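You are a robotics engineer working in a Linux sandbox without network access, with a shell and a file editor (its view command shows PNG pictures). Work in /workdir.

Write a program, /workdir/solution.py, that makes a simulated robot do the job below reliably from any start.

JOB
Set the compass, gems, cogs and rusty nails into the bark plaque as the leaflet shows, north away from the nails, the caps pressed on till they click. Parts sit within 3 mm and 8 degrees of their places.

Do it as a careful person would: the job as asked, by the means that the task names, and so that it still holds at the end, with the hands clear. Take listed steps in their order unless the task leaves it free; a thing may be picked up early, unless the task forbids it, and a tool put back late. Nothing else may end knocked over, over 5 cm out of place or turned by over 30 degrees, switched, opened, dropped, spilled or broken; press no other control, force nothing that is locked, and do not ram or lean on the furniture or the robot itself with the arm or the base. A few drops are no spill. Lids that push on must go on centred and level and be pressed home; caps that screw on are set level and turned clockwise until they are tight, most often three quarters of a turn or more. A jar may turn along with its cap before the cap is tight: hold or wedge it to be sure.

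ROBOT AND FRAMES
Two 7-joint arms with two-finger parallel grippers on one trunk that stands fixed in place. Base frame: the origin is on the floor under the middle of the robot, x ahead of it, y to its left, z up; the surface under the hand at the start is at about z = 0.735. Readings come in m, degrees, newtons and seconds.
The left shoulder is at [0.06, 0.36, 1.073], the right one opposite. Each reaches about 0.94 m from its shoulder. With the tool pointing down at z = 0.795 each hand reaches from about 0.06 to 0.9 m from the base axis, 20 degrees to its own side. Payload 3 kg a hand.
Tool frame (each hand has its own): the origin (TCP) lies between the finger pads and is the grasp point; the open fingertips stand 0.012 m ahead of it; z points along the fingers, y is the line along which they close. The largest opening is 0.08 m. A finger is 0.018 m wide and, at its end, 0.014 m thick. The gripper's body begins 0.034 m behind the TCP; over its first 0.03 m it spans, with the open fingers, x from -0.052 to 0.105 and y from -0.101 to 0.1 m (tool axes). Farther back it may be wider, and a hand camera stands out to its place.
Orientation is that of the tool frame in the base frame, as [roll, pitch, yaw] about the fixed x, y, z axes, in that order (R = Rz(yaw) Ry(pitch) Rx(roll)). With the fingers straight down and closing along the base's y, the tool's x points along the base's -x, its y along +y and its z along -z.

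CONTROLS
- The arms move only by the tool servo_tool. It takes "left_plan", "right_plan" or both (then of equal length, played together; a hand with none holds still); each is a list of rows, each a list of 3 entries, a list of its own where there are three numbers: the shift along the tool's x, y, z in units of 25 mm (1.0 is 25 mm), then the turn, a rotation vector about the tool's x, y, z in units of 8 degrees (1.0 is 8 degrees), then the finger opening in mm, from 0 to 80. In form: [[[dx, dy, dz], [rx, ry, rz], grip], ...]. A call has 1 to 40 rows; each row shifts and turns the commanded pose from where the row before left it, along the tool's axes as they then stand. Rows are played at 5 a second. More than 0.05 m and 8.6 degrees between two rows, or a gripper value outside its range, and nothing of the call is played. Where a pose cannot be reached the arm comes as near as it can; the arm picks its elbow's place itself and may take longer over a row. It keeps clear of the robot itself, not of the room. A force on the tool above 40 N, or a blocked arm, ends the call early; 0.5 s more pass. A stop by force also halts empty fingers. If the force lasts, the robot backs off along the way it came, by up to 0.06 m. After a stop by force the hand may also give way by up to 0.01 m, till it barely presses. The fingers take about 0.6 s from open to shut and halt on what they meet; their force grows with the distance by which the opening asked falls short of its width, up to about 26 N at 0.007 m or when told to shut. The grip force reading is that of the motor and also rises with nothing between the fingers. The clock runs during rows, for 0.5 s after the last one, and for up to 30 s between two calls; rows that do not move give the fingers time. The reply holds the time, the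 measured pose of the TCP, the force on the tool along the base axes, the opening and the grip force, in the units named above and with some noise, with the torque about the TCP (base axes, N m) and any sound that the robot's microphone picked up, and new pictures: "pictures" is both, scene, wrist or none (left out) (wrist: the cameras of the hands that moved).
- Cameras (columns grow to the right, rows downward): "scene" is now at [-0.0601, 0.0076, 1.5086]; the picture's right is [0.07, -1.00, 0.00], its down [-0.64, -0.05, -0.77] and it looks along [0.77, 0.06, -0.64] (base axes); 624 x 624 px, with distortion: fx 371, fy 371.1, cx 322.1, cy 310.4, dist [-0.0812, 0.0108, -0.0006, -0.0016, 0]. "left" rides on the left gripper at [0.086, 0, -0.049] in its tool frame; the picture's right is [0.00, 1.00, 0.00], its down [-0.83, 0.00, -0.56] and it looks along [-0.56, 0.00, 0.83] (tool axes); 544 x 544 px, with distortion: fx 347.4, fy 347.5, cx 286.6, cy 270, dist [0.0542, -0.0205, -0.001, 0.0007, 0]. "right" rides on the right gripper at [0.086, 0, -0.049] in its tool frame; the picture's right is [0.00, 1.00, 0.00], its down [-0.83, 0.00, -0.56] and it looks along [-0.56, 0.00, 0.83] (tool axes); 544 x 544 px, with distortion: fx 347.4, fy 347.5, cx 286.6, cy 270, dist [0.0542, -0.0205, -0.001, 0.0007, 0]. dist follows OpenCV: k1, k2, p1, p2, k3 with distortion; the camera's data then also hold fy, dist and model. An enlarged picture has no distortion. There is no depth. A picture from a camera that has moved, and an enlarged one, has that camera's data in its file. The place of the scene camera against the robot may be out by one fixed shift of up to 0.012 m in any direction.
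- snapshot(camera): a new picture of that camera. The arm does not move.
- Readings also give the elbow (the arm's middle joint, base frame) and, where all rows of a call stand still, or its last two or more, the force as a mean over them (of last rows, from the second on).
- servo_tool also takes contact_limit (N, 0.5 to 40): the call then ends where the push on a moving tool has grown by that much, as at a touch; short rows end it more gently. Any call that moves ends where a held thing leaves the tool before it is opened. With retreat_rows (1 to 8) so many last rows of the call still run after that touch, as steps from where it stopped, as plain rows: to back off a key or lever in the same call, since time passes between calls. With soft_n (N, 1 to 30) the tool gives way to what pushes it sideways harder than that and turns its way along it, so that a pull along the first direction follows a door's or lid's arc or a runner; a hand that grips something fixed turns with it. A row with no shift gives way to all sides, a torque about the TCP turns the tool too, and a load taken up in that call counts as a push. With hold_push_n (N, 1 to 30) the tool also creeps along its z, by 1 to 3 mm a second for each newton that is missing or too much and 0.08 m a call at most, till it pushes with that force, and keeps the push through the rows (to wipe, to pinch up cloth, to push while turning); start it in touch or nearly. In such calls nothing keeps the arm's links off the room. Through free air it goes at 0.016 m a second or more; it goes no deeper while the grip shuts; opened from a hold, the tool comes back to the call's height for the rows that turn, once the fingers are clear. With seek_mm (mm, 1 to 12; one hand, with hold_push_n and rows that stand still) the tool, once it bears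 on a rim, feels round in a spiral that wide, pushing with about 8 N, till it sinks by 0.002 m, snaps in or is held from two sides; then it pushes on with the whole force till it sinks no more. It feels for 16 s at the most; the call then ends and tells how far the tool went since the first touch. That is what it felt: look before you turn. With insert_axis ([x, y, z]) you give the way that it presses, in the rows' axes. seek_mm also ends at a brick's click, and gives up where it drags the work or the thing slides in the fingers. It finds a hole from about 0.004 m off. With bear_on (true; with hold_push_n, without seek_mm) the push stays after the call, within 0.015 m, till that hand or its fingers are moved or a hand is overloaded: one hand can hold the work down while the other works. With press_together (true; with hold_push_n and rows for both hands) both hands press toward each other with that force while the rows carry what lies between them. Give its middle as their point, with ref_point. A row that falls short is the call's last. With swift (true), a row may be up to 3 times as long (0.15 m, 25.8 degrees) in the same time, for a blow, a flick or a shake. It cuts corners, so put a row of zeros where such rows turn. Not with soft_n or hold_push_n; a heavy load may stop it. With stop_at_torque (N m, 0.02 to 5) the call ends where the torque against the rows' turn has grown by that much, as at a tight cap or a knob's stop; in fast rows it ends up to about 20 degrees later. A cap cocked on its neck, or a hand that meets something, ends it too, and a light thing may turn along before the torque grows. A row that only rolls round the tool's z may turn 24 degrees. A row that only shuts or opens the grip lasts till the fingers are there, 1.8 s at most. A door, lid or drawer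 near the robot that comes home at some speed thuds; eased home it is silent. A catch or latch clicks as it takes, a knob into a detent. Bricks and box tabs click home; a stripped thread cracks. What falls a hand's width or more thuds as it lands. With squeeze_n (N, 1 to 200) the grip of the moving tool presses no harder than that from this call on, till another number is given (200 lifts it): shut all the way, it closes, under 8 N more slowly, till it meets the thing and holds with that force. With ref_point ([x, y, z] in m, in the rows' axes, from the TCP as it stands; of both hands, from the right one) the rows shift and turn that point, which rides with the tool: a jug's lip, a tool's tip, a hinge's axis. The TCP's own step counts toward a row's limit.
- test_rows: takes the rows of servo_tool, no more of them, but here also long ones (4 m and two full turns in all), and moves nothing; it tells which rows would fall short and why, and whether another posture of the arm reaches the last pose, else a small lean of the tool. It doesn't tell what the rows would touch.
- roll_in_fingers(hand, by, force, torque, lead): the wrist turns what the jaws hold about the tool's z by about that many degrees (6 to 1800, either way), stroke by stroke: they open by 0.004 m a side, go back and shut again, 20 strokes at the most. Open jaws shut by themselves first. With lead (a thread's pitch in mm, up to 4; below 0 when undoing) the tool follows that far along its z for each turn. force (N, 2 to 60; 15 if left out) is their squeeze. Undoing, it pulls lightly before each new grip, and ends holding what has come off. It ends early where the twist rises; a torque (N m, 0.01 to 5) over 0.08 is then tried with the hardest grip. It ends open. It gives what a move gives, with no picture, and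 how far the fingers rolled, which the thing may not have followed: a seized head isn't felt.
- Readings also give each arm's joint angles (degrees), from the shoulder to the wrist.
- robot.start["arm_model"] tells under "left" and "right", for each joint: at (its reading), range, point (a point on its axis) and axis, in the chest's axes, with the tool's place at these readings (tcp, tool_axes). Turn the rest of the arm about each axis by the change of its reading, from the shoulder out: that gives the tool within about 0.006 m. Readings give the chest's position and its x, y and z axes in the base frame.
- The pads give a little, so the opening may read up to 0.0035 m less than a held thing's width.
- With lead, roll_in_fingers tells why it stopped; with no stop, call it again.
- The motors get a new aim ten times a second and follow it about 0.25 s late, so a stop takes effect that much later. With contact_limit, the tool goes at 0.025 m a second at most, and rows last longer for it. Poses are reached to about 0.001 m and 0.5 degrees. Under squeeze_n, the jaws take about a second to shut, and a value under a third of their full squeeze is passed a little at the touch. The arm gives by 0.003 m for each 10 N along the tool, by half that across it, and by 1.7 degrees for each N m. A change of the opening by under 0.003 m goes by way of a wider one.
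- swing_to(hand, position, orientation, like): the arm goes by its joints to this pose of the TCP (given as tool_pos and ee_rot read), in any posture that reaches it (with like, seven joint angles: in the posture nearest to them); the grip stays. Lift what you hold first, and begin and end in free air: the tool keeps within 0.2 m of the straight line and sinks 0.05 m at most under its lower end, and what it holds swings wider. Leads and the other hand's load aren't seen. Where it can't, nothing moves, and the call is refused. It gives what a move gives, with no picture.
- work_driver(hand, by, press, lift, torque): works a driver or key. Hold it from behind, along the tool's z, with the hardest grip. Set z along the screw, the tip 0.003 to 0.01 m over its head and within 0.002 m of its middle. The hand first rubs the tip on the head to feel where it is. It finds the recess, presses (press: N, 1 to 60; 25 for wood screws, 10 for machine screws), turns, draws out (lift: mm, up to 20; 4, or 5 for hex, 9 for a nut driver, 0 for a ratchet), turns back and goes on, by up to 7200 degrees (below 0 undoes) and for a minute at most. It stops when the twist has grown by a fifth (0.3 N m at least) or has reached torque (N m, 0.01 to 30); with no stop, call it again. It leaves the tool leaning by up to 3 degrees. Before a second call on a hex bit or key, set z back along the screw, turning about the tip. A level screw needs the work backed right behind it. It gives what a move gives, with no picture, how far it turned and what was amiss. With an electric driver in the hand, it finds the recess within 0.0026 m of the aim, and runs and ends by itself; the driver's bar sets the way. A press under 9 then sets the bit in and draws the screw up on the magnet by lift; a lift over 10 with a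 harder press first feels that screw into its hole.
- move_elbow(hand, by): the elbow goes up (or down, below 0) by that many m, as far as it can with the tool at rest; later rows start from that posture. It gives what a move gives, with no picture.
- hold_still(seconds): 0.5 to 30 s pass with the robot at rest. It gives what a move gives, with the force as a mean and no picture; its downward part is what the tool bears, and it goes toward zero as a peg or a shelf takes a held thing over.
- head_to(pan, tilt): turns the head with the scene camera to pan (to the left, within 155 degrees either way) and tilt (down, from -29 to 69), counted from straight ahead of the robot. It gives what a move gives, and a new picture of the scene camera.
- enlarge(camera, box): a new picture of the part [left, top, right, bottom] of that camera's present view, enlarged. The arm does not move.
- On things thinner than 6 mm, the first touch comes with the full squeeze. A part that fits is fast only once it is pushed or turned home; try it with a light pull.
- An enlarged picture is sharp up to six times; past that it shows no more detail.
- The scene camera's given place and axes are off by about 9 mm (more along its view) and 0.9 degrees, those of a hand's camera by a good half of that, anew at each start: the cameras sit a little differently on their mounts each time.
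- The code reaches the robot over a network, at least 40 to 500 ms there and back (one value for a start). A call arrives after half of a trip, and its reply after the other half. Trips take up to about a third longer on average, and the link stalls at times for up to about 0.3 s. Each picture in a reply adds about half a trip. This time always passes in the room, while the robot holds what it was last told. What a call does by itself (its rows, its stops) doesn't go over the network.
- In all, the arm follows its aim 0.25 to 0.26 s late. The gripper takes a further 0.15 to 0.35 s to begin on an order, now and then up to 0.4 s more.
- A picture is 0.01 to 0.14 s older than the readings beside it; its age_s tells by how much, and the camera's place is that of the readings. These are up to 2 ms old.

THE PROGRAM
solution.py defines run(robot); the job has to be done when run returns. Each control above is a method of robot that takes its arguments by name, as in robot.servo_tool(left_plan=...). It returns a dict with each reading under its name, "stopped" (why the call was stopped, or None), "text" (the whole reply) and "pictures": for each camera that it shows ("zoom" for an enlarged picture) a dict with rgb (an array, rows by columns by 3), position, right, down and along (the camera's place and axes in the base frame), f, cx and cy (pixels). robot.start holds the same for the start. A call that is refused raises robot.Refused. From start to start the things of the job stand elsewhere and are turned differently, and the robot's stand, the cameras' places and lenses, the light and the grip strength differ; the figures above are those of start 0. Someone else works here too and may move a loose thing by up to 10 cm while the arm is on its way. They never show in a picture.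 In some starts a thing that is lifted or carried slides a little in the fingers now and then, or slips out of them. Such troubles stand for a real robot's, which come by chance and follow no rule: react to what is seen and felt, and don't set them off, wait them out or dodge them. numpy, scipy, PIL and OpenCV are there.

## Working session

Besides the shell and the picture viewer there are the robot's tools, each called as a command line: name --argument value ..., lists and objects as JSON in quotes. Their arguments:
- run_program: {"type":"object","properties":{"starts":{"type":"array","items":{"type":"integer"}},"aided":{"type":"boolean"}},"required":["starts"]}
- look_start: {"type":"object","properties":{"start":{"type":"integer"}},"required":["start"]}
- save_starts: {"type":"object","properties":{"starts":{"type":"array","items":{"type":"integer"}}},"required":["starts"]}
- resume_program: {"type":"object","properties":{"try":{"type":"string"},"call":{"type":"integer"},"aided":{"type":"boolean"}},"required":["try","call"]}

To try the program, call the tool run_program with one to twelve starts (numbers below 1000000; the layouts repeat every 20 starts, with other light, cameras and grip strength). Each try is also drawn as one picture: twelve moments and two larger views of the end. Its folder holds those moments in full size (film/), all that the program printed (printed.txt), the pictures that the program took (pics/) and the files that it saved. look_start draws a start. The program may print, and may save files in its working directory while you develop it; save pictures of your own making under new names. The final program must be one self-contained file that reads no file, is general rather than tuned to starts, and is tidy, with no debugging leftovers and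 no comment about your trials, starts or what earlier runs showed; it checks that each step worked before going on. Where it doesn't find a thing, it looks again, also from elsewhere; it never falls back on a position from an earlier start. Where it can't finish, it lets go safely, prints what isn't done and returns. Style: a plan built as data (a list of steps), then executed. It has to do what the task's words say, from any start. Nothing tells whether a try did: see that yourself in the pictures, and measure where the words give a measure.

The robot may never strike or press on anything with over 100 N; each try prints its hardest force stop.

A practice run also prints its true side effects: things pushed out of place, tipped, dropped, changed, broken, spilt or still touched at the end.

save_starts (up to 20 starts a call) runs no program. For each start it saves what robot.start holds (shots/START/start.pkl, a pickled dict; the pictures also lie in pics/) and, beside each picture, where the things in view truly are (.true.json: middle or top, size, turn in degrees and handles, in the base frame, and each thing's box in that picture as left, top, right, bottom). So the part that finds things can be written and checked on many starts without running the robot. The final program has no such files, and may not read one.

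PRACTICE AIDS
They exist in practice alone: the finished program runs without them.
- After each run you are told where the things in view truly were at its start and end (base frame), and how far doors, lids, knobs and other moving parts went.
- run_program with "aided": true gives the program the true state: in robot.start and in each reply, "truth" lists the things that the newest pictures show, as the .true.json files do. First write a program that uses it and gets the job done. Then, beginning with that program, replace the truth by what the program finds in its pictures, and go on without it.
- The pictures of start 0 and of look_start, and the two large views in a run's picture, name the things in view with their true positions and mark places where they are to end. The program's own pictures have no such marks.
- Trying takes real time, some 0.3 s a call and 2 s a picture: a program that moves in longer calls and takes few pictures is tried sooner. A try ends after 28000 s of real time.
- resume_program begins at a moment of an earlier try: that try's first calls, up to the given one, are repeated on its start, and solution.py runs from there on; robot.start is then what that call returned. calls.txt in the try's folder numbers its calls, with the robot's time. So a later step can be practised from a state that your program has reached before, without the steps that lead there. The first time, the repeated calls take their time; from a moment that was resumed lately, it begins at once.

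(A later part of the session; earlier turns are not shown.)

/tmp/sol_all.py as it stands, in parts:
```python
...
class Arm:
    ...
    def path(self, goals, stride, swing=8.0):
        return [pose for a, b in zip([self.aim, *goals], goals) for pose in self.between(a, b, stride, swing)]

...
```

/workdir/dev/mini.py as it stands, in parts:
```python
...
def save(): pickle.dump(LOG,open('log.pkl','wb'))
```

run_program --starts '[100,101,102,103,104,105,106,107,108,109]'

```text
start 100: the program ran to its end; ended at 781 s after 442 calls; force stops 0; side effects: none; picture: runs/031_start100/film.png
truly, at the start (base frame, m): brass bezel middle [0.47, -0.092, 0.756], turned 40.0 degrees; large compass middle [0.754, -0.263, 0.761], turned -65.0 degrees; teal resin gem middle [0.663, -0.136, 0.762], turned 168.0 degrees; orange resin gem middle [0.744, -0.094, 0.762], turned -89.0 degrees; large brass cog middle [0.466, 0.079, 0.75], turned 22.0 degrees; medium copper cog middle [0.594, -0.094, 0.757], turned 135.0 degrees; small steel cog middle [0.483, -0.219, 0.757], turned 64.0 degrees; long rusty nail middle [0.602, 0.225, 0.768], turned -90.0 degrees; long rusty nail middle [0.65, 0.225, 0.768], turned -90.0 degrees; long rusty nail middle [0.698, 0.225, 0.768], turned -90.0 degrees; black dome cap middle [0.433, -0.024, 0.742], turned 26.0 degrees; black dome cap middle [0.596, 0.125, 0.76], turned -129.0 degrees; black dome cap middle [0.544, 0.122, 0.76], turned 124.0 degrees; bark plaque middle [0.622, 0.025, 0.772], turned -90.0 degrees; plaque work board middle [0.627, 0.025, 0.751], turned -90.0 degrees; blue work t-shirt middle [0.629, 0.551, 0.785], its own corners (two of the hem, then the upper outer ends) [[0.586, 0.453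, 0.741], [0.605, 0.485, 0.74], [0.669, 0.455, 0.769], [0.654, 0.455, 0.743]], the middle of its top edge [0.651, 0.61, 0.818], 12% lying open
truly, at the end (base frame, m): brass bezel middle [0.695, 0.013, 0.776], turned 12.0 degrees; large compass middle [0.695, 0.012, 0.784], turned -90.0 degrees; teal resin gem middle [0.681, 0.062, 0.779], turned 168.0 degrees; orange resin gem middle [0.65, -0.016, 0.779], turned -88.0 degrees; large brass cog middle [0.631, 0.054, 0.779], turned -90.0 degrees; medium copper cog middle [0.622, 0.014, 0.779], turned -90.0 degrees; small steel cog middle [0.606, -0.012, 0.779], turned 30.0 degrees; long rusty nail middle [0.531, 0.029, 0.775], turned 90.0 degrees; long rusty nail middle [0.573, 0.03, 0.775], turned 90.0 degrees; long rusty nail middle [0.552, 0.024, 0.775], turned -90.0 degrees; black dome cap middle [0.606, -0.013, 0.79], turned 7.0 degrees; black dome cap middle [0.631, 0.054, 0.79], turned -128.0 degrees; black dome cap middle [0.622, 0.014, 0.79], turned 123.0 degrees; blue work t-shirt middle [0.629, 0.551, 0.785], its own corners (two of the hem, then the upper outer ends) [[0.586, 0.453, 0.741], [0.605, 0.485, 0.74], [0.669, 0.455, 0.769], [0.654, 0.455, 0.743]], the middle of its top edge [0.651, 0.61, 0.818], 12% lying open; washing basket middle [0.635, 0.555, 0.777], turned 180.0 degrees; folded blue t-shirt middle [0.664, -0.524, 0.764], turned -89.0 degrees
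The plaque is complete.

start 101: the program ran to its end; ended at 923 s after 566 calls; force stops 0; side effects: none; picture: runs/031_start101/film.png
truly, at the start (base frame, m): brass bezel middle [0.437, -0.079, 0.741], turned -25.0 degrees; large compass middle [0.693, -0.256, 0.761], turned 175.0 degrees; teal resin gem middle [0.657, -0.012, 0.762], turned -99.0 degrees; orange resin gem middle [0.768, -0.196, 0.762], turned -103.0 degrees; large brass cog middle [0.713, 0.254, 0.757], turned -82.0 degrees; medium copper cog middle [0.446, -0.15, 0.739], turned 160.0 degrees; small steel cog middle [0.622, -0.287, 0.757], turned 66.0 degrees; long rusty nail middle [0.602, 0.275, 0.768], turned -90.0 degrees; long rusty nail middle [0.65, 0.275, 0.768], turned -90.0 degrees; long rusty nail middle [0.698, 0.275, 0.768], turned -90.0 degrees; black dome cap middle [0.488, 0.071, 0.76], turned -167.0 degrees; black dome cap middle [0.486, 0.301, 0.76], turned -30.0 degrees; black dome cap middle [0.554, 0.199, 0.76], turned 55.0 degrees; bark plaque middle [0.622, 0.075, 0.772], turned -90.0 degrees; plaque work board middle [0.627, 0.075, 0.751], turned -90.0 degrees; plaque leaflet middle [0.907, 0.026, 0.868], turned -88.0 degrees
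truly, at the end (base frame, m): brass bezel middle [0.694, 0.063, 0.776], turned -7.0 degrees; large compass middle [0.694, 0.064, 0.784], turned -88.0 degrees; teal resin gem middle [0.68, 0.111, 0.779], turned -100.0 degrees; orange resin gem middle [0.651, 0.034, 0.779], turned -103.0 degrees; large brass cog middle [0.63, 0.102, 0.779], turned -89.0 degrees; medium copper cog middle [0.621, 0.062, 0.779], turned -90.0 degrees; small steel cog middle [0.605, 0.035, 0.779], turned 71.0 degrees; long rusty nail middle [0.551, 0.07, 0.775], turned -90.0 degrees; long rusty nail middle [0.53, 0.076, 0.775], turned 90.0 degrees; long rusty nail middle [0.572, 0.076, 0.775], turned 91.0 degrees; black dome cap middle [0.63, 0.102, 0.79], turned -167.0 degrees; black dome cap middle [0.621, 0.062, 0.79], turned -49.0 degrees; black dome cap middle [0.605, 0.035, 0.79], turned 19.0 degrees; blue work t-shirt middle [0.629, 0.602, 0.785], its own corners (two of the hem, then the upper outer ends) [[0.586, 0.503, 0.741], [0.604, 0.535, 0.74], [0.669, 0.505, 0.769], [0.654, 0.505, 0.743]], the middle of its top edge [0.65, 0.66, 0.818], 12% lying open; washing basket middle [0.635, 0.605, 0.777], turned -180.0 degrees; folded blue t-shirt middle [0.664, -0.474, 0.764], turned -89.0 degrees
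medium cog onto its pin: the right arm stopped in row 14 (right hand): the held thing left the tool; the commanded pose is now the measured one
medium cog onto its pin: the medium cog slipped out of the fingers
The plaque is complete.

start 102: the program ran to its end; ended at 814 s after 446 calls; force stops 0; side effects: none; picture: runs/031_start102/film.png
truly, at the start (base frame, m): brass bezel middle [0.469, 0.148, 0.755], turned -125.0 degrees; large compass middle [0.442, -0.14, 0.743], turned -127.0 degrees; teal resin gem middle [0.621, -0.302, 0.762], turned -58.0 degrees; orange resin gem middle [0.673, -0.311, 0.762], turned 20.0 degrees; large brass cog middle [0.757, -0.217, 0.757], turned -32.0 degrees; medium copper cog middle [0.692, -0.21, 0.757], turned 135.0 degrees; small steel cog middle [0.493, -0.252, 0.757], turned 160.0 degrees; long rusty nail middle [0.602, 0.225, 0.768], turned -90.0 degrees; long rusty nail middle [0.65, 0.225, 0.768], turned -90.0 degrees; long rusty nail middle [0.698, 0.225, 0.768], turned -90.0 degrees; black dome cap middle [0.766, 0.227, 0.76], turned 30.0 degrees; black dome cap middle [0.543, 0.312, 0.76], turned 111.0 degrees; black dome cap middle [0.694, 0.328, 0.76], turned -98.0 degrees; bark plaque middle [0.622, 0.025, 0.772], turned -90.0 degrees; plaque work board middle [0.627, 0.025, 0.751], turned -90.0 degrees; blue work t-shirt middle [0.629, 0.551, 0.785], its own corners (two of the hem, then the upper outer ends) [[0.586, 0.453, 0.741], [0.605, 0.485, 0.74], [0.669, 0.455, 0.769], [0.654, 0.455, 0.743]], the middle of its top edge [0.651, 0.61, 0.818], 12% lying open
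truly, at the end (base frame, m): brass bezel middle [0.694, 0.015, 0.776], turned -79.0 degrees; large compass middle [0.694, 0.015, 0.784], turned -89.0 degrees; teal resin gem middle [0.68, 0.063, 0.779], turned -57.0 degrees; orange resin gem middle [0.65, -0.016, 0.779], turned 21.0 degrees; large brass cog middle [0.63, 0.053, 0.779], turned -90.0 degrees; medium copper cog middle [0.621, 0.014, 0.779], turned -89.0 degrees; small steel cog middle [0.606, -0.013, 0.779], turned 151.0 degrees; long rusty nail middle [0.53, 0.027, 0.775], turned 91.0 degrees; long rusty nail middle [0.551, 0.022, 0.775], turned -89.0 degrees; long rusty nail middle [0.572, 0.028, 0.775], turned 91.0 degrees; black dome cap middle [0.606, -0.013, 0.79], turned -22.0 degrees; black dome cap middle [0.621, 0.014, 0.79], turned 76.0 degrees; black dome cap middle [0.63, 0.053, 0.79], turned -115.0 degrees; blue work t-shirt middle [0.629, 0.551, 0.785], its own corners (two of the hem, then the upper outer ends) [[0.586, 0.453, 0.741], [0.605, 0.485, 0.74], [0.669, 0.455, 0.769], [0.654, 0.455, 0.743]], the middle of its top edge [0.651, 0.61, 0.818], 12% lying open; washing basket middle [0.635, 0.555, 0.777], turned 180.0 degrees; folded blue t-shirt middle [0.664, -0.524, 0.764], turned -89.0 degrees
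The plaque is complete.

start 103: the program ran to its end; ended at 664 s after 450 calls; force stops 0; side effects: none; picture: runs/031_start103/film.png
truly, at the start (base frame, m): brass bezel middle [0.518, -0.3, 0.755], turned 148.0 degrees; large compass middle [0.728, -0.39, 0.761], turned -38.0 degrees; teal resin gem middle [0.588, -0.315, 0.762], turned -139.0 degrees; orange resin gem middle [0.486, -0.202, 0.744], turned 21.0 degrees; large brass cog middle [0.613, -0.21, 0.757], turned -56.0 degrees; medium copper cog middle [0.68, -0.191, 0.757], turned -52.0 degrees; small steel cog middle [0.742, -0.18, 0.757], turned -114.0 degrees; long rusty nail middle [0.652, 0.125, 0.768], turned -90.0 degrees; long rusty nail middle [0.7, 0.125, 0.768], turned -90.0 degrees; long rusty nail middle [0.748, 0.125, 0.768], turned -90.0 degrees; black dome cap middle [0.78, 0.038, 0.76], turned -124.0 degrees; black dome cap middle [0.819, 0.083, 0.76], turned 45.0 degrees; black dome cap middle [0.565, 0.218, 0.76], turned -144.0 degrees; bark plaque middle [0.672, -0.075, 0.772], turned -90.0 degrees; plaque work board middle [0.677, -0.075, 0.751], turned -90.0 degrees; blue work t-shirt middle [0.679, 0.451, 0.785], its own corners (two of the hem, then the upper outer ends) [[0.636, 0.353, 0.741], [0.655, 0.385, 0.74], [0.719, 0.355, 0.769], [0.704, 0.355, 0.743]], the middle of its top edge [0.701, 0.51, 0.818], 12% lying open
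truly, at the end (base frame, m): brass bezel middle [0.744, -0.088, 0.776], turned 133.0 degrees; large compass middle [0.745, -0.088, 0.784], turned -89.0 degrees; teal resin gem middle [0.731, -0.039, 0.779], turned -139.0 degrees; orange resin gem middle [0.701, -0.117, 0.779], turned 18.0 degrees; large brass cog middle [0.681, -0.047, 0.779], turned -90.0 degrees; medium copper cog middle [0.672, -0.088, 0.779], turned -90.0 degrees; small steel cog middle [0.655, -0.114, 0.779], turned -130.0 degrees; long rusty nail middle [0.602, -0.078, 0.775], turned -90.0 degrees; long rusty nail middle [0.581, -0.072, 0.775], turned 90.0 degrees; long rusty nail middle [0.622, -0.073, 0.775], turned 90.0 degrees; black dome cap middle [0.656, -0.114, 0.79], turned -161.0 degrees; black dome cap middle [0.681, -0.048, 0.79], turned 21.0 degrees; black dome cap middle [0.672, -0.087, 0.79], turned -180.0 degrees; blue work t-shirt middle [0.679, 0.451, 0.785], its own corners (two of the hem, then the upper outer ends) [[0.636, 0.353, 0.741], [0.655, 0.385, 0.74], [0.719, 0.355, 0.769], [0.704, 0.355, 0.743]], the middle of its top edge [0.701, 0.51, 0.818], 12% lying open; washing basket middle [0.685, 0.455, 0.777], turned 180.0 degrees; folded blue t-shirt middle [0.714, -0.624, 0.764], turned -89.0 degrees
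The plaque is complete.

start 104: the program ran to its end; ended at 775 s after 507 calls; force stops 0; side effects: none; picture: runs/031_start104/film.png
truly, at the start (base frame, m): brass bezel middle [0.587, -0.141, 0.759], turned 176.0 degrees; large compass middle [0.762, -0.055, 0.761], turned 81.0 degrees; teal resin gem middle [0.591, 0.211, 0.762], turned -163.0 degrees; orange resin gem middle [0.561, 0.169, 0.762], turned 142.0 degrees; large brass cog middle [0.489, 0.02, 0.739], turned -106.0 degrees; medium copper cog middle [0.792, -0.206, 0.757], turned -155.0 degrees; small steel cog middle [0.68, -0.079, 0.757], turned -171.0 degrees; long rusty nail middle [0.652, 0.275, 0.768], turned -90.0 degrees; long rusty nail middle [0.7, 0.275, 0.768], turned -90.0 degrees; long rusty nail middle [0.748, 0.275, 0.768], turned -90.0 degrees; black dome cap middle [0.496, -0.09, 0.742], turned -50.0 degrees; black dome cap middle [0.854, 0.044, 0.743], turned 162.0 degrees; black dome cap middle [0.704, 0.162, 0.76], turned -60.0 degrees; bark plaque middle [0.672, 0.075, 0.772], turned -90.0 degrees; plaque work board middle [0.677, 0.075, 0.751], turned -90.0 degrees; folded blue t-shirt middle [0.714, -0.474, 0.764], turned -89.0 degrees
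truly, at the end (base frame, m): brass bezel middle [0.743, 0.064, 0.776], turned 175.0 degrees; large compass middle [0.743, 0.064, 0.784], turned -90.0 degrees; teal resin gem middle [0.729, 0.112, 0.779], turned -163.0 degrees; orange resin gem middle [0.699, 0.034, 0.779], turned 142.0 degrees; large brass cog middle [0.68, 0.104, 0.779], turned -90.0 degrees; medium copper cog middle [0.67, 0.064, 0.779], turned -90.0 degrees; small steel cog middle [0.654, 0.037, 0.779], turned -170.0 degrees; long rusty nail middle [0.621, 0.077, 0.775], turned 90.0 degrees; long rusty nail middle [0.579, 0.078, 0.775], turned 90.0 degrees; long rusty nail middle [0.6, 0.072, 0.775], turned -90.0 degrees; black dome cap middle [0.67, 0.064, 0.79], turned -50.0 degrees; black dome cap middle [0.654, 0.037, 0.79], turned 159.0 degrees; black dome cap middle [0.679, 0.103, 0.79], turned -60.0 degrees; blue work t-shirt middle [0.679, 0.602, 0.785], its own corners (two of the hem, then the upper outer ends) [[0.636, 0.503, 0.741], [0.654, 0.535, 0.74], [0.719, 0.505, 0.769], [0.704, 0.505, 0.743]], the middle of its top edge [0.7, 0.66, 0.818], 12% lying open; washing basket middle [0.685, 0.605, 0.777], turned -180.0 degrees; folded blue t-shirt middle [0.714, -0.474, 0.764], turned -89.0 degrees
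The plaque is complete.

start 105: the program ran to its end; ended at 708 s after 443 calls; force stops 0; side effects: none; picture: runs/031_start105/film.png
truly, at the start (base frame, m): brass bezel middle [0.584, -0.306, 0.759], turned -25.0 degrees; large compass middle [0.683, -0.171, 0.761], turned 19.0 degrees; teal resin gem middle [0.481, -0.077, 0.762], turned 95.0 degrees; orange resin gem middle [0.755, -0.17, 0.762], turned 169.0 degrees; large brass cog middle [0.48, -0.157, 0.757], turned 78.0 degrees; medium copper cog middle [0.687, -0.082, 0.757], turned -92.0 degrees; small steel cog middle [0.507, -0.274, 0.757], turned -33.0 degrees; long rusty nail middle [0.602, 0.225, 0.768], turned -90.0 degrees; long rusty nail middle [0.65, 0.225, 0.768], turned -90.0 degrees; long rusty nail middle [0.698, 0.225, 0.768], turned -90.0 degrees; black dome cap middle [0.534, 0.349, 0.76], turned -44.0 degrees; bark plaque middle [0.622, 0.025, 0.772], turned -90.0 degrees; plaque work board middle [0.627, 0.025, 0.751], turned -90.0 degrees; blue work t-shirt middle [0.629, 0.552, 0.785], its own corners (two of the hem, then the upper outer ends) [[0.586, 0.453, 0.741], [0.604, 0.485, 0.74], [0.669, 0.455, 0.769], [0.654, 0.455, 0.743]], the middle of its top edge [0.65, 0.61, 0.818], 12% lying open; plaque leaflet middle [0.899, -0.04, 0.868], turned -88.0 degrees; washing basket middle [0.635, 0.555, 0.777], turned -180.0 degrees
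truly, at the end (base frame, m): brass bezel middle [0.693, 0.013, 0.776], turned -28.0 degrees; large compass middle [0.693, 0.014, 0.784], turned -90.0 degrees; teal resin gem middle [0.68, 0.062, 0.779], turned 95.0 degrees; orange resin gem middle [0.65, -0.017, 0.779], turned 170.0 degrees; large brass cog middle [0.63, 0.052, 0.779], turned -90.0 degrees; medium copper cog middle [0.62, 0.013, 0.779], turned -90.0 degrees; small steel cog middle [0.605, -0.014, 0.779], turned -50.0 degrees; long rusty nail middle [0.571, 0.026, 0.775], turned 90.0 degrees; long rusty nail middle [0.551, 0.023, 0.775], turned -90.0 degrees; long rusty nail middle [0.53, 0.026, 0.775], turned 90.0 degrees; black dome cap middle [0.629, 0.053, 0.79], turned 107.0 degrees; black dome cap middle [0.62, 0.013, 0.79], turned -61.0 degrees; black dome cap middle [0.605, -0.014, 0.79], turned 19.0 degrees; blue work t-shirt middle [0.629, 0.552, 0.785], its own corners (two of the hem, then the upper outer ends) [[0.586, 0.453, 0.741], [0.604, 0.485, 0.74], [0.669, 0.455, 0.769], [0.654, 0.455, 0.743]], the middle of its top edge [0.65, 0.61, 0.818], 12% lying open; washing basket middle [0.635, 0.555, 0.777], turned -180.0 degrees; folded blue t-shirt middle [0.664, -0.524, 0.764], turned -89.0 degrees
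The plaque is complete.

start 106: the program ran to its end; ended at 1221 s after 611 calls; force stops 0; side effects: none; picture: runs/031_start106/film.png
truly, at the start (base frame, m): brass bezel middle [0.602, -0.094, 0.759], turned 117.0 degrees; large compass middle [0.787, -0.235, 0.755], turned -35.0 degrees; teal resin gem middle [0.76, -0.166, 0.762], turned 53.0 degrees; orange resin gem middle [0.591, -0.34, 0.762], turned 50.0 degrees; large brass cog middle [0.523, -0.252, 0.757], turned 72.0 degrees; medium copper cog middle [0.466, 0.021, 0.749], turned -23.0 degrees; small steel cog middle [0.741, -0.113, 0.757], turned -7.0 degrees; long rusty nail middle [0.602, 0.225, 0.768], turned -90.0 degrees; long rusty nail middle [0.65, 0.225, 0.768], turned -90.0 degrees; long rusty nail middle [0.698, 0.225, 0.768], turned -90.0 degrees; black dome cap middle [0.467, -0.043, 0.742], turned 99.0 degrees; black dome cap middle [0.784, 0.12, 0.742], turned 91.0 degrees; black dome cap middle [0.753, 0.29, 0.76], turned 98.0 degrees; bark plaque middle [0.622, 0.025, 0.772], turned -90.0 degrees; plaque work board middle [0.627, 0.025, 0.751], turned -90.0 degrees; blue work t-shirt middle [0.629, 0.552, 0.785], its own corners (two of the hem, then the upper outer ends) [[0.586, 0.453, 0.741], [0.604, 0.485, 0.74], [0.669, 0.455, 0.769], [0.654, 0.455, 0.743]], the middle of its top edge [0.65, 0.61, 0.818], 12% lying open
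truly, at the end (base frame, m): brass bezel middle [0.693, 0.015, 0.776], turned 118.0 degrees; large compass middle [0.693, 0.015, 0.784], turned -89.0 degrees; teal resin gem middle [0.679, 0.063, 0.779], turned 53.0 degrees; orange resin gem middle [0.649, -0.015, 0.779], turned 55.0 degrees; large brass cog middle [0.629, 0.054, 0.779], turned -90.0 degrees; medium copper cog middle [0.62, 0.014, 0.779], turned -90.0 degrees; small steel cog middle [0.605, -0.013, 0.779], turned -10.0 degrees; long rusty nail middle [0.572, 0.028, 0.775], turned 90.0 degrees; long rusty nail middle [0.551, 0.023, 0.775], turned -90.0 degrees; long rusty nail middle [0.529, 0.028, 0.775], turned 90.0 degrees; black dome cap middle [0.621, 0.014, 0.79], turned 118.0 degrees; black dome cap middle [0.605, -0.013, 0.79], turned 17.0 degrees; black dome cap middle [0.629, 0.054, 0.79], turned 80.0 degrees; blue work t-shirt middle [0.629, 0.552, 0.785], its own corners (two of the hem, then the upper outer ends) [[0.586, 0.453, 0.741], [0.604, 0.485, 0.74], [0.669, 0.455, 0.769], [0.654, 0.455, 0.743]], the middle of its top edge [0.65, 0.61, 0.818], 12% lying open; washing basket middle [0.635, 0.555, 0.777], turned -180.0 degrees; folded blue t-shirt middle [0.664, -0.524, 0.764], turned -89.0 degrees
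The plaque is complete.

start 107: the program ran to its end; ended at 978 s after 500 calls; force stops 0; side effects: none; picture: runs/031_start107/film.png
truly, at the start (base frame, m): brass bezel middle [0.809, -0.292, 0.759], turned -108.0 degrees; large compass middle [0.651, -0.425, 0.761], turned 174.0 degrees; teal resin gem middle [0.461, 0.11, 0.746], turned -88.0 degrees; orange resin gem middle [0.55, -0.354, 0.762], turned -97.0 degrees; large brass cog middle [0.775, -0.178, 0.757], turned -47.0 degrees; medium copper cog middle [0.533, -0.202, 0.757], turned -77.0 degrees; small steel cog middle [0.722, -0.279, 0.757], turned 155.0 degrees; long rusty nail middle [0.652, 0.125, 0.768], turned -90.0 degrees; long rusty nail middle [0.7, 0.125, 0.768], turned -90.0 degrees; long rusty nail middle [0.748, 0.125, 0.768], turned -90.0 degrees; black dome cap middle [0.713, 0.234, 0.76], turned -77.0 degrees; black dome cap middle [0.803, 0.132, 0.76], turned -91.0 degrees; black dome cap middle [0.563, 0.045, 0.76], turned 74.0 degrees; bark plaque middle [0.672, -0.075, 0.772], turned -90.0 degrees; plaque work board middle [0.677, -0.075, 0.751], turned -90.0 degrees; folded blue t-shirt middle [0.714, -0.624, 0.764], turned -89.0 degrees
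truly, at the end (base frame, m): brass bezel middle [0.744, -0.087, 0.776], turned -90.0 degrees; large compass middle [0.743, -0.088, 0.784], turned -89.0 degrees; teal resin gem middle [0.731, -0.038, 0.779], turned 37.0 degrees; orange resin gem middle [0.7, -0.116, 0.779], turned -102.0 degrees; large brass cog middle [0.68, -0.048, 0.779], turned -90.0 degrees; medium copper cog middle [0.671, -0.087, 0.779], turned -90.0 degrees; small steel cog middle [0.656, -0.115, 0.779], turned 150.0 degrees; long rusty nail middle [0.581, -0.075, 0.775], turned 90.0 degrees; long rusty nail middle [0.622, -0.073, 0.775], turned 90.0 degrees; long rusty nail middle [0.601, -0.079, 0.775], turned -90.0 degrees; black dome cap middle [0.68, -0.048, 0.79], turned -76.0 degrees; black dome cap middle [0.656, -0.114, 0.79], turned -127.0 degrees; black dome cap middle [0.672, -0.087, 0.79], turned 75.0 degrees; blue work t-shirt middle [0.679, 0.451, 0.785], its own corners (two of the hem, then the upper outer ends) [[0.636, 0.353, 0.741], [0.655, 0.385, 0.74], [0.719, 0.355, 0.769], [0.704, 0.355, 0.743]], the middle of its top edge [0.701, 0.51, 0.818], 12% lying open; washing basket middle [0.685, 0.455, 0.777], turned 180.0 degrees; folded blue t-shirt middle [0.714, -0.624, 0.764], turned -89.0 degrees
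orange gem into its pocket: the orange gem is no longer where it was
The plaque is complete.

start 108: the program ran to its end; ended at 724 s after 498 calls; force stops 0; side effects: none; picture: runs/031_start108/film.png
truly, at the start (base frame, m): brass bezel middle [0.542, -0.275, 0.759], turned 38.0 degrees; large compass middle [0.722, -0.238, 0.761], turned -158.0 degrees; teal resin gem middle [0.759, 0.018, 0.762], turned 13.0 degrees; orange resin gem middle [0.433, 0.092, 0.744], turned 129.0 degrees; large brass cog middle [0.684, -0.083, 0.757], turned -136.0 degrees; medium copper cog middle [0.443, -0.019, 0.739], turned 51.0 degrees; small steel cog middle [0.479, -0.18, 0.757], turned 49.0 degrees; long rusty nail middle [0.602, 0.225, 0.768], turned -90.0 degrees; long rusty nail middle [0.65, 0.225, 0.768], turned -90.0 degrees; long rusty nail middle [0.698, 0.225, 0.768], turned -90.0 degrees; black dome cap middle [0.526, 0.124, 0.76], turned 14.0 degrees; black dome cap middle [0.558, -0.068, 0.76], turned 69.0 degrees; black dome cap middle [0.672, 0.123, 0.76], turned 143.0 degrees; bark plaque middle [0.622, 0.025, 0.772], turned -90.0 degrees; plaque work board middle [0.627, 0.025, 0.751], turned -90.0 degrees; blue work t-shirt middle [0.629, 0.551, 0.785], its own corners (two of the hem, then the upper outer ends) [[0.586, 0.453, 0.741], [0.605, 0.485, 0.74], [0.669, 0.455, 0.769], [0.654, 0.455, 0.743]], the middle of its top edge [0.651, 0.61, 0.818], 12% lying open
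truly, at the end (base frame, m): brass bezel middle [0.693, 0.012, 0.776], turned 39.0 degrees; large compass middle [0.693, 0.012, 0.784], turned -90.0 degrees; teal resin gem middle [0.68, 0.061, 0.779], turned 13.0 degrees; orange resin gem middle [0.65, -0.017, 0.779], turned 129.0 degrees; large brass cog middle [0.63, 0.052, 0.779], turned -90.0 degrees; medium copper cog middle [0.62, 0.013, 0.779], turned -90.0 degrees; small steel cog middle [0.605, -0.014, 0.779], turned -10.0 degrees; long rusty nail middle [0.572, 0.028, 0.775], turned 90.0 degrees; long rusty nail middle [0.551, 0.022, 0.775], turned -90.0 degrees; long rusty nail middle [0.53, 0.026, 0.775], turned 90.0 degrees; black dome cap middle [0.605, -0.014, 0.79], turned 13.0 degrees; black dome cap middle [0.621, 0.013, 0.79], turned 69.0 degrees; black dome cap middle [0.63, 0.053, 0.79], turned 143.0 degrees; blue work t-shirt middle [0.629, 0.551, 0.785], its own corners (two of the hem, then the upper outer ends) [[0.586, 0.453, 0.741], [0.605, 0.485, 0.74], [0.669, 0.455, 0.769], [0.654, 0.455, 0.743]], the middle of its top edge [0.651, 0.61, 0.818], 12% lying open; washing basket middle [0.635, 0.555, 0.777], turned 180.0 degrees; folded blue t-shirt middle [0.664, -0.524, 0.764], turned -89.0 degrees
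bezel into its pocket: the right arm stopped in row 10 (right hand): the held thing left the tool; the commanded pose is now the measured one
small cog onto its pin: the right arm stopped in row 9 (right hand): the held thing left the tool; the commanded pose is now the measured one
The plaque is complete.

start 109: the program ran to its end; ended at 744 s after 477 calls; force stops 0; side effects: none; picture: runs/031_start109/film.png
truly, at the start (base frame, m): brass bezel middle [0.747, -0.272, 0.759], turned -21.0 degrees; large compass middle [0.57, -0.366, 0.761], turned -149.0 degrees; teal resin gem middle [0.628, -0.379, 0.762], turned 73.0 degrees; orange resin gem middle [0.555, -0.219, 0.762], turned -112.0 degrees; large brass cog middle [0.701, -0.351, 0.757], turned -149.0 degrees; medium copper cog middle [0.651, -0.427, 0.757], turned 78.0 degrees; small steel cog middle [0.523, -0.137, 0.747], turned -90.0 degrees; long rusty nail middle [0.652, 0.125, 0.768], turned -90.0 degrees; long rusty nail middle [0.7, 0.125, 0.768], turned -90.0 degrees; long rusty nail middle [0.748, 0.125, 0.768], turned -90.0 degrees; black dome cap middle [0.734, 0.239, 0.76], turned 14.0 degrees; black dome cap middle [0.611, -0.159, 0.76], turned -69.0 degrees; black dome cap middle [0.57, 0.26, 0.76], turned -153.0 degrees; bark plaque middle [0.672, -0.075, 0.772], turned -90.0 degrees; plaque work board middle [0.677, -0.075, 0.751], turned -90.0 degrees; blue work t-shirt middle [0.679, 0.451, 0.785], its own corners (two of the hem, then the upper outer ends) [[0.636, 0.353, 0.741], [0.655, 0.385, 0.74], [0.719, 0.355, 0.769], [0.704, 0.355, 0.743]], the middle of its top edge [0.701, 0.51, 0.818], 12% lying open
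truly, at the end (base frame, m): brass bezel middle [0.744, -0.088, 0.776], turned -27.0 degrees; large compass middle [0.745, -0.088, 0.784], turned -89.0 degrees; teal resin gem middle [0.731, -0.038, 0.779], turned 73.0 degrees; orange resin gem middle [0.7, -0.117, 0.779], turned -112.0 degrees; large brass cog middle [0.681, -0.048, 0.779], turned -90.0 degrees; medium copper cog middle [0.672, -0.087, 0.779], turned -90.0 degrees; small steel cog middle [0.656, -0.114, 0.779], turned -130.0 degrees; long rusty nail middle [0.623, -0.074, 0.775], turned 90.0 degrees; long rusty nail middle [0.581, -0.072, 0.775], turned 90.0 degrees; long rusty nail middle [0.601, -0.078, 0.775], turned -90.0 degrees; black dome cap middle [0.681, -0.048, 0.79], turned -4.0 degrees; black dome cap middle [0.672, -0.087, 0.79], turned -69.0 degrees; black dome cap middle [0.656, -0.114, 0.79], turned 171.0 degrees; blue work t-shirt middle [0.679, 0.451, 0.785], its own corners (two of the hem, then the upper outer ends) [[0.636, 0.353, 0.741], [0.655, 0.385, 0.74], [0.719, 0.355, 0.769], [0.704, 0.355, 0.743]], the middle of its top edge [0.701, 0.51, 0.818], 12% lying open; washing basket middle [0.685, 0.455, 0.777], turned 180.0 degrees; folded blue t-shirt middle [0.714, -0.624, 0.764], turned -89.0 degrees
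bezel into its pocket: the brass bezel is no longer where it was
The plaque is complete.
```

View /workdir/runs/031_start108/film.png

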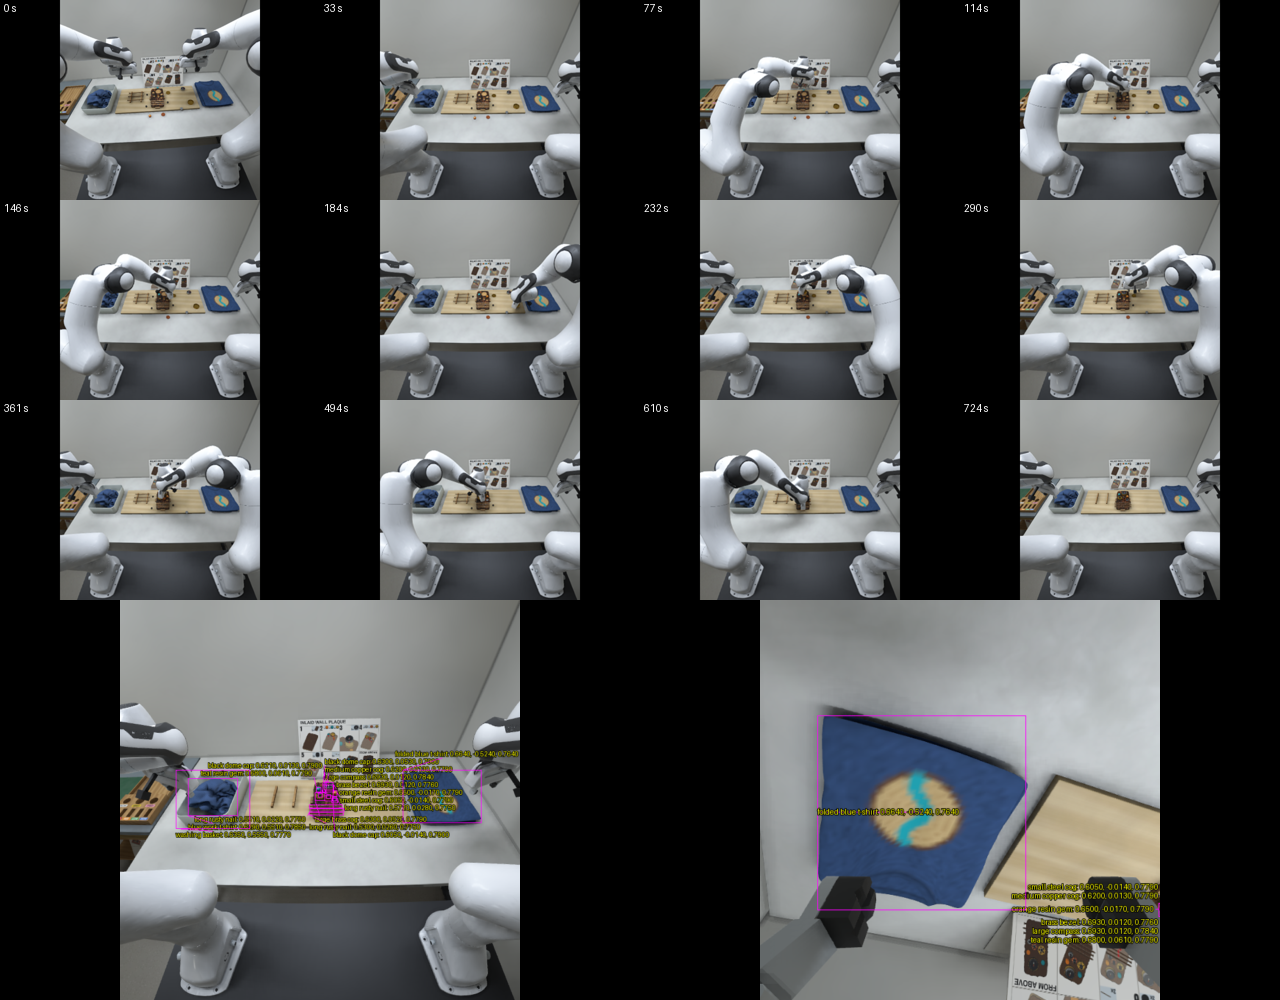

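```bash
cd /workdir && ls runs/031_start108 runs/031_start108/film && cat runs/031_start108/printed.txt && grep -n "left the tool" -B6 -A10 runs/031_start108/calls.txt | cut -c1-220 | head -60
```

```text
runs/031_start108:
calls.txt
film
film.png
pics
printed.txt
solution.py

runs/031_start108/film:
00_0s.png
01_33s.png
02_77s.png
03_114s.png
04_146s.png
05_184s.png
06_232s.png
07_290s.png
08_361s.png
09_494s.png
10_610s.png
11_724s.png
bezel into its pocket: the right arm stopped in row 10 (right hand): the held thing left the tool; the commanded pose is now the measured one
small cog onto its pin: the right arm stopped in row 9 (right hand): the held thing left the tool; the commanded pose is now the measured one
The plaque is complete.
```

```bash
cd /workdir && ls runs/031_start108/pics | tail -5; ls runs/031_start108/pics | wc -l; tail -5 runs/031_start108/calls.txt | cut -c1-200; cat > dev/ends.py <<'E'
import sys, glob, os
from PIL import Image, ImageDraw
runs = sorted(sum((glob.glob('/workdir/runs/' + p) for p in sys.argv[1:]), []))
S = 400; cols = 4
sheet = Image.new('RGB', (S * cols, S * ((len(runs) + cols - 1) // cols)))
for i, r in enumerate(runs):
    f = sorted(glob.glob(r + '/pics/*.png'))[-1]
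    im = Image.open(f).convert('RGB').resize((S, S), Image.LANCZOS)
    ImageDraw.Draw(im).text((4, 4), os.path.basename(r) + ' ' + os.path.basename(f), fill=(255, 0, 255))
    sheet.paste(im, (S * (i % cols), S * (i // cols)))
sheet.save('/workdir/z.png')
E
python3 dev/ends.py '031_*'
```

```text
529_zoom.png
540_zoom.json
540_zoom.png
544_zoom.json
544_zoom.png
256
494 718.3 s enlarge
495 721.3 s servo_tool
496 722.1 s servo_tool
497 723.8 s swing_to
498 723.9 s enlarge
```

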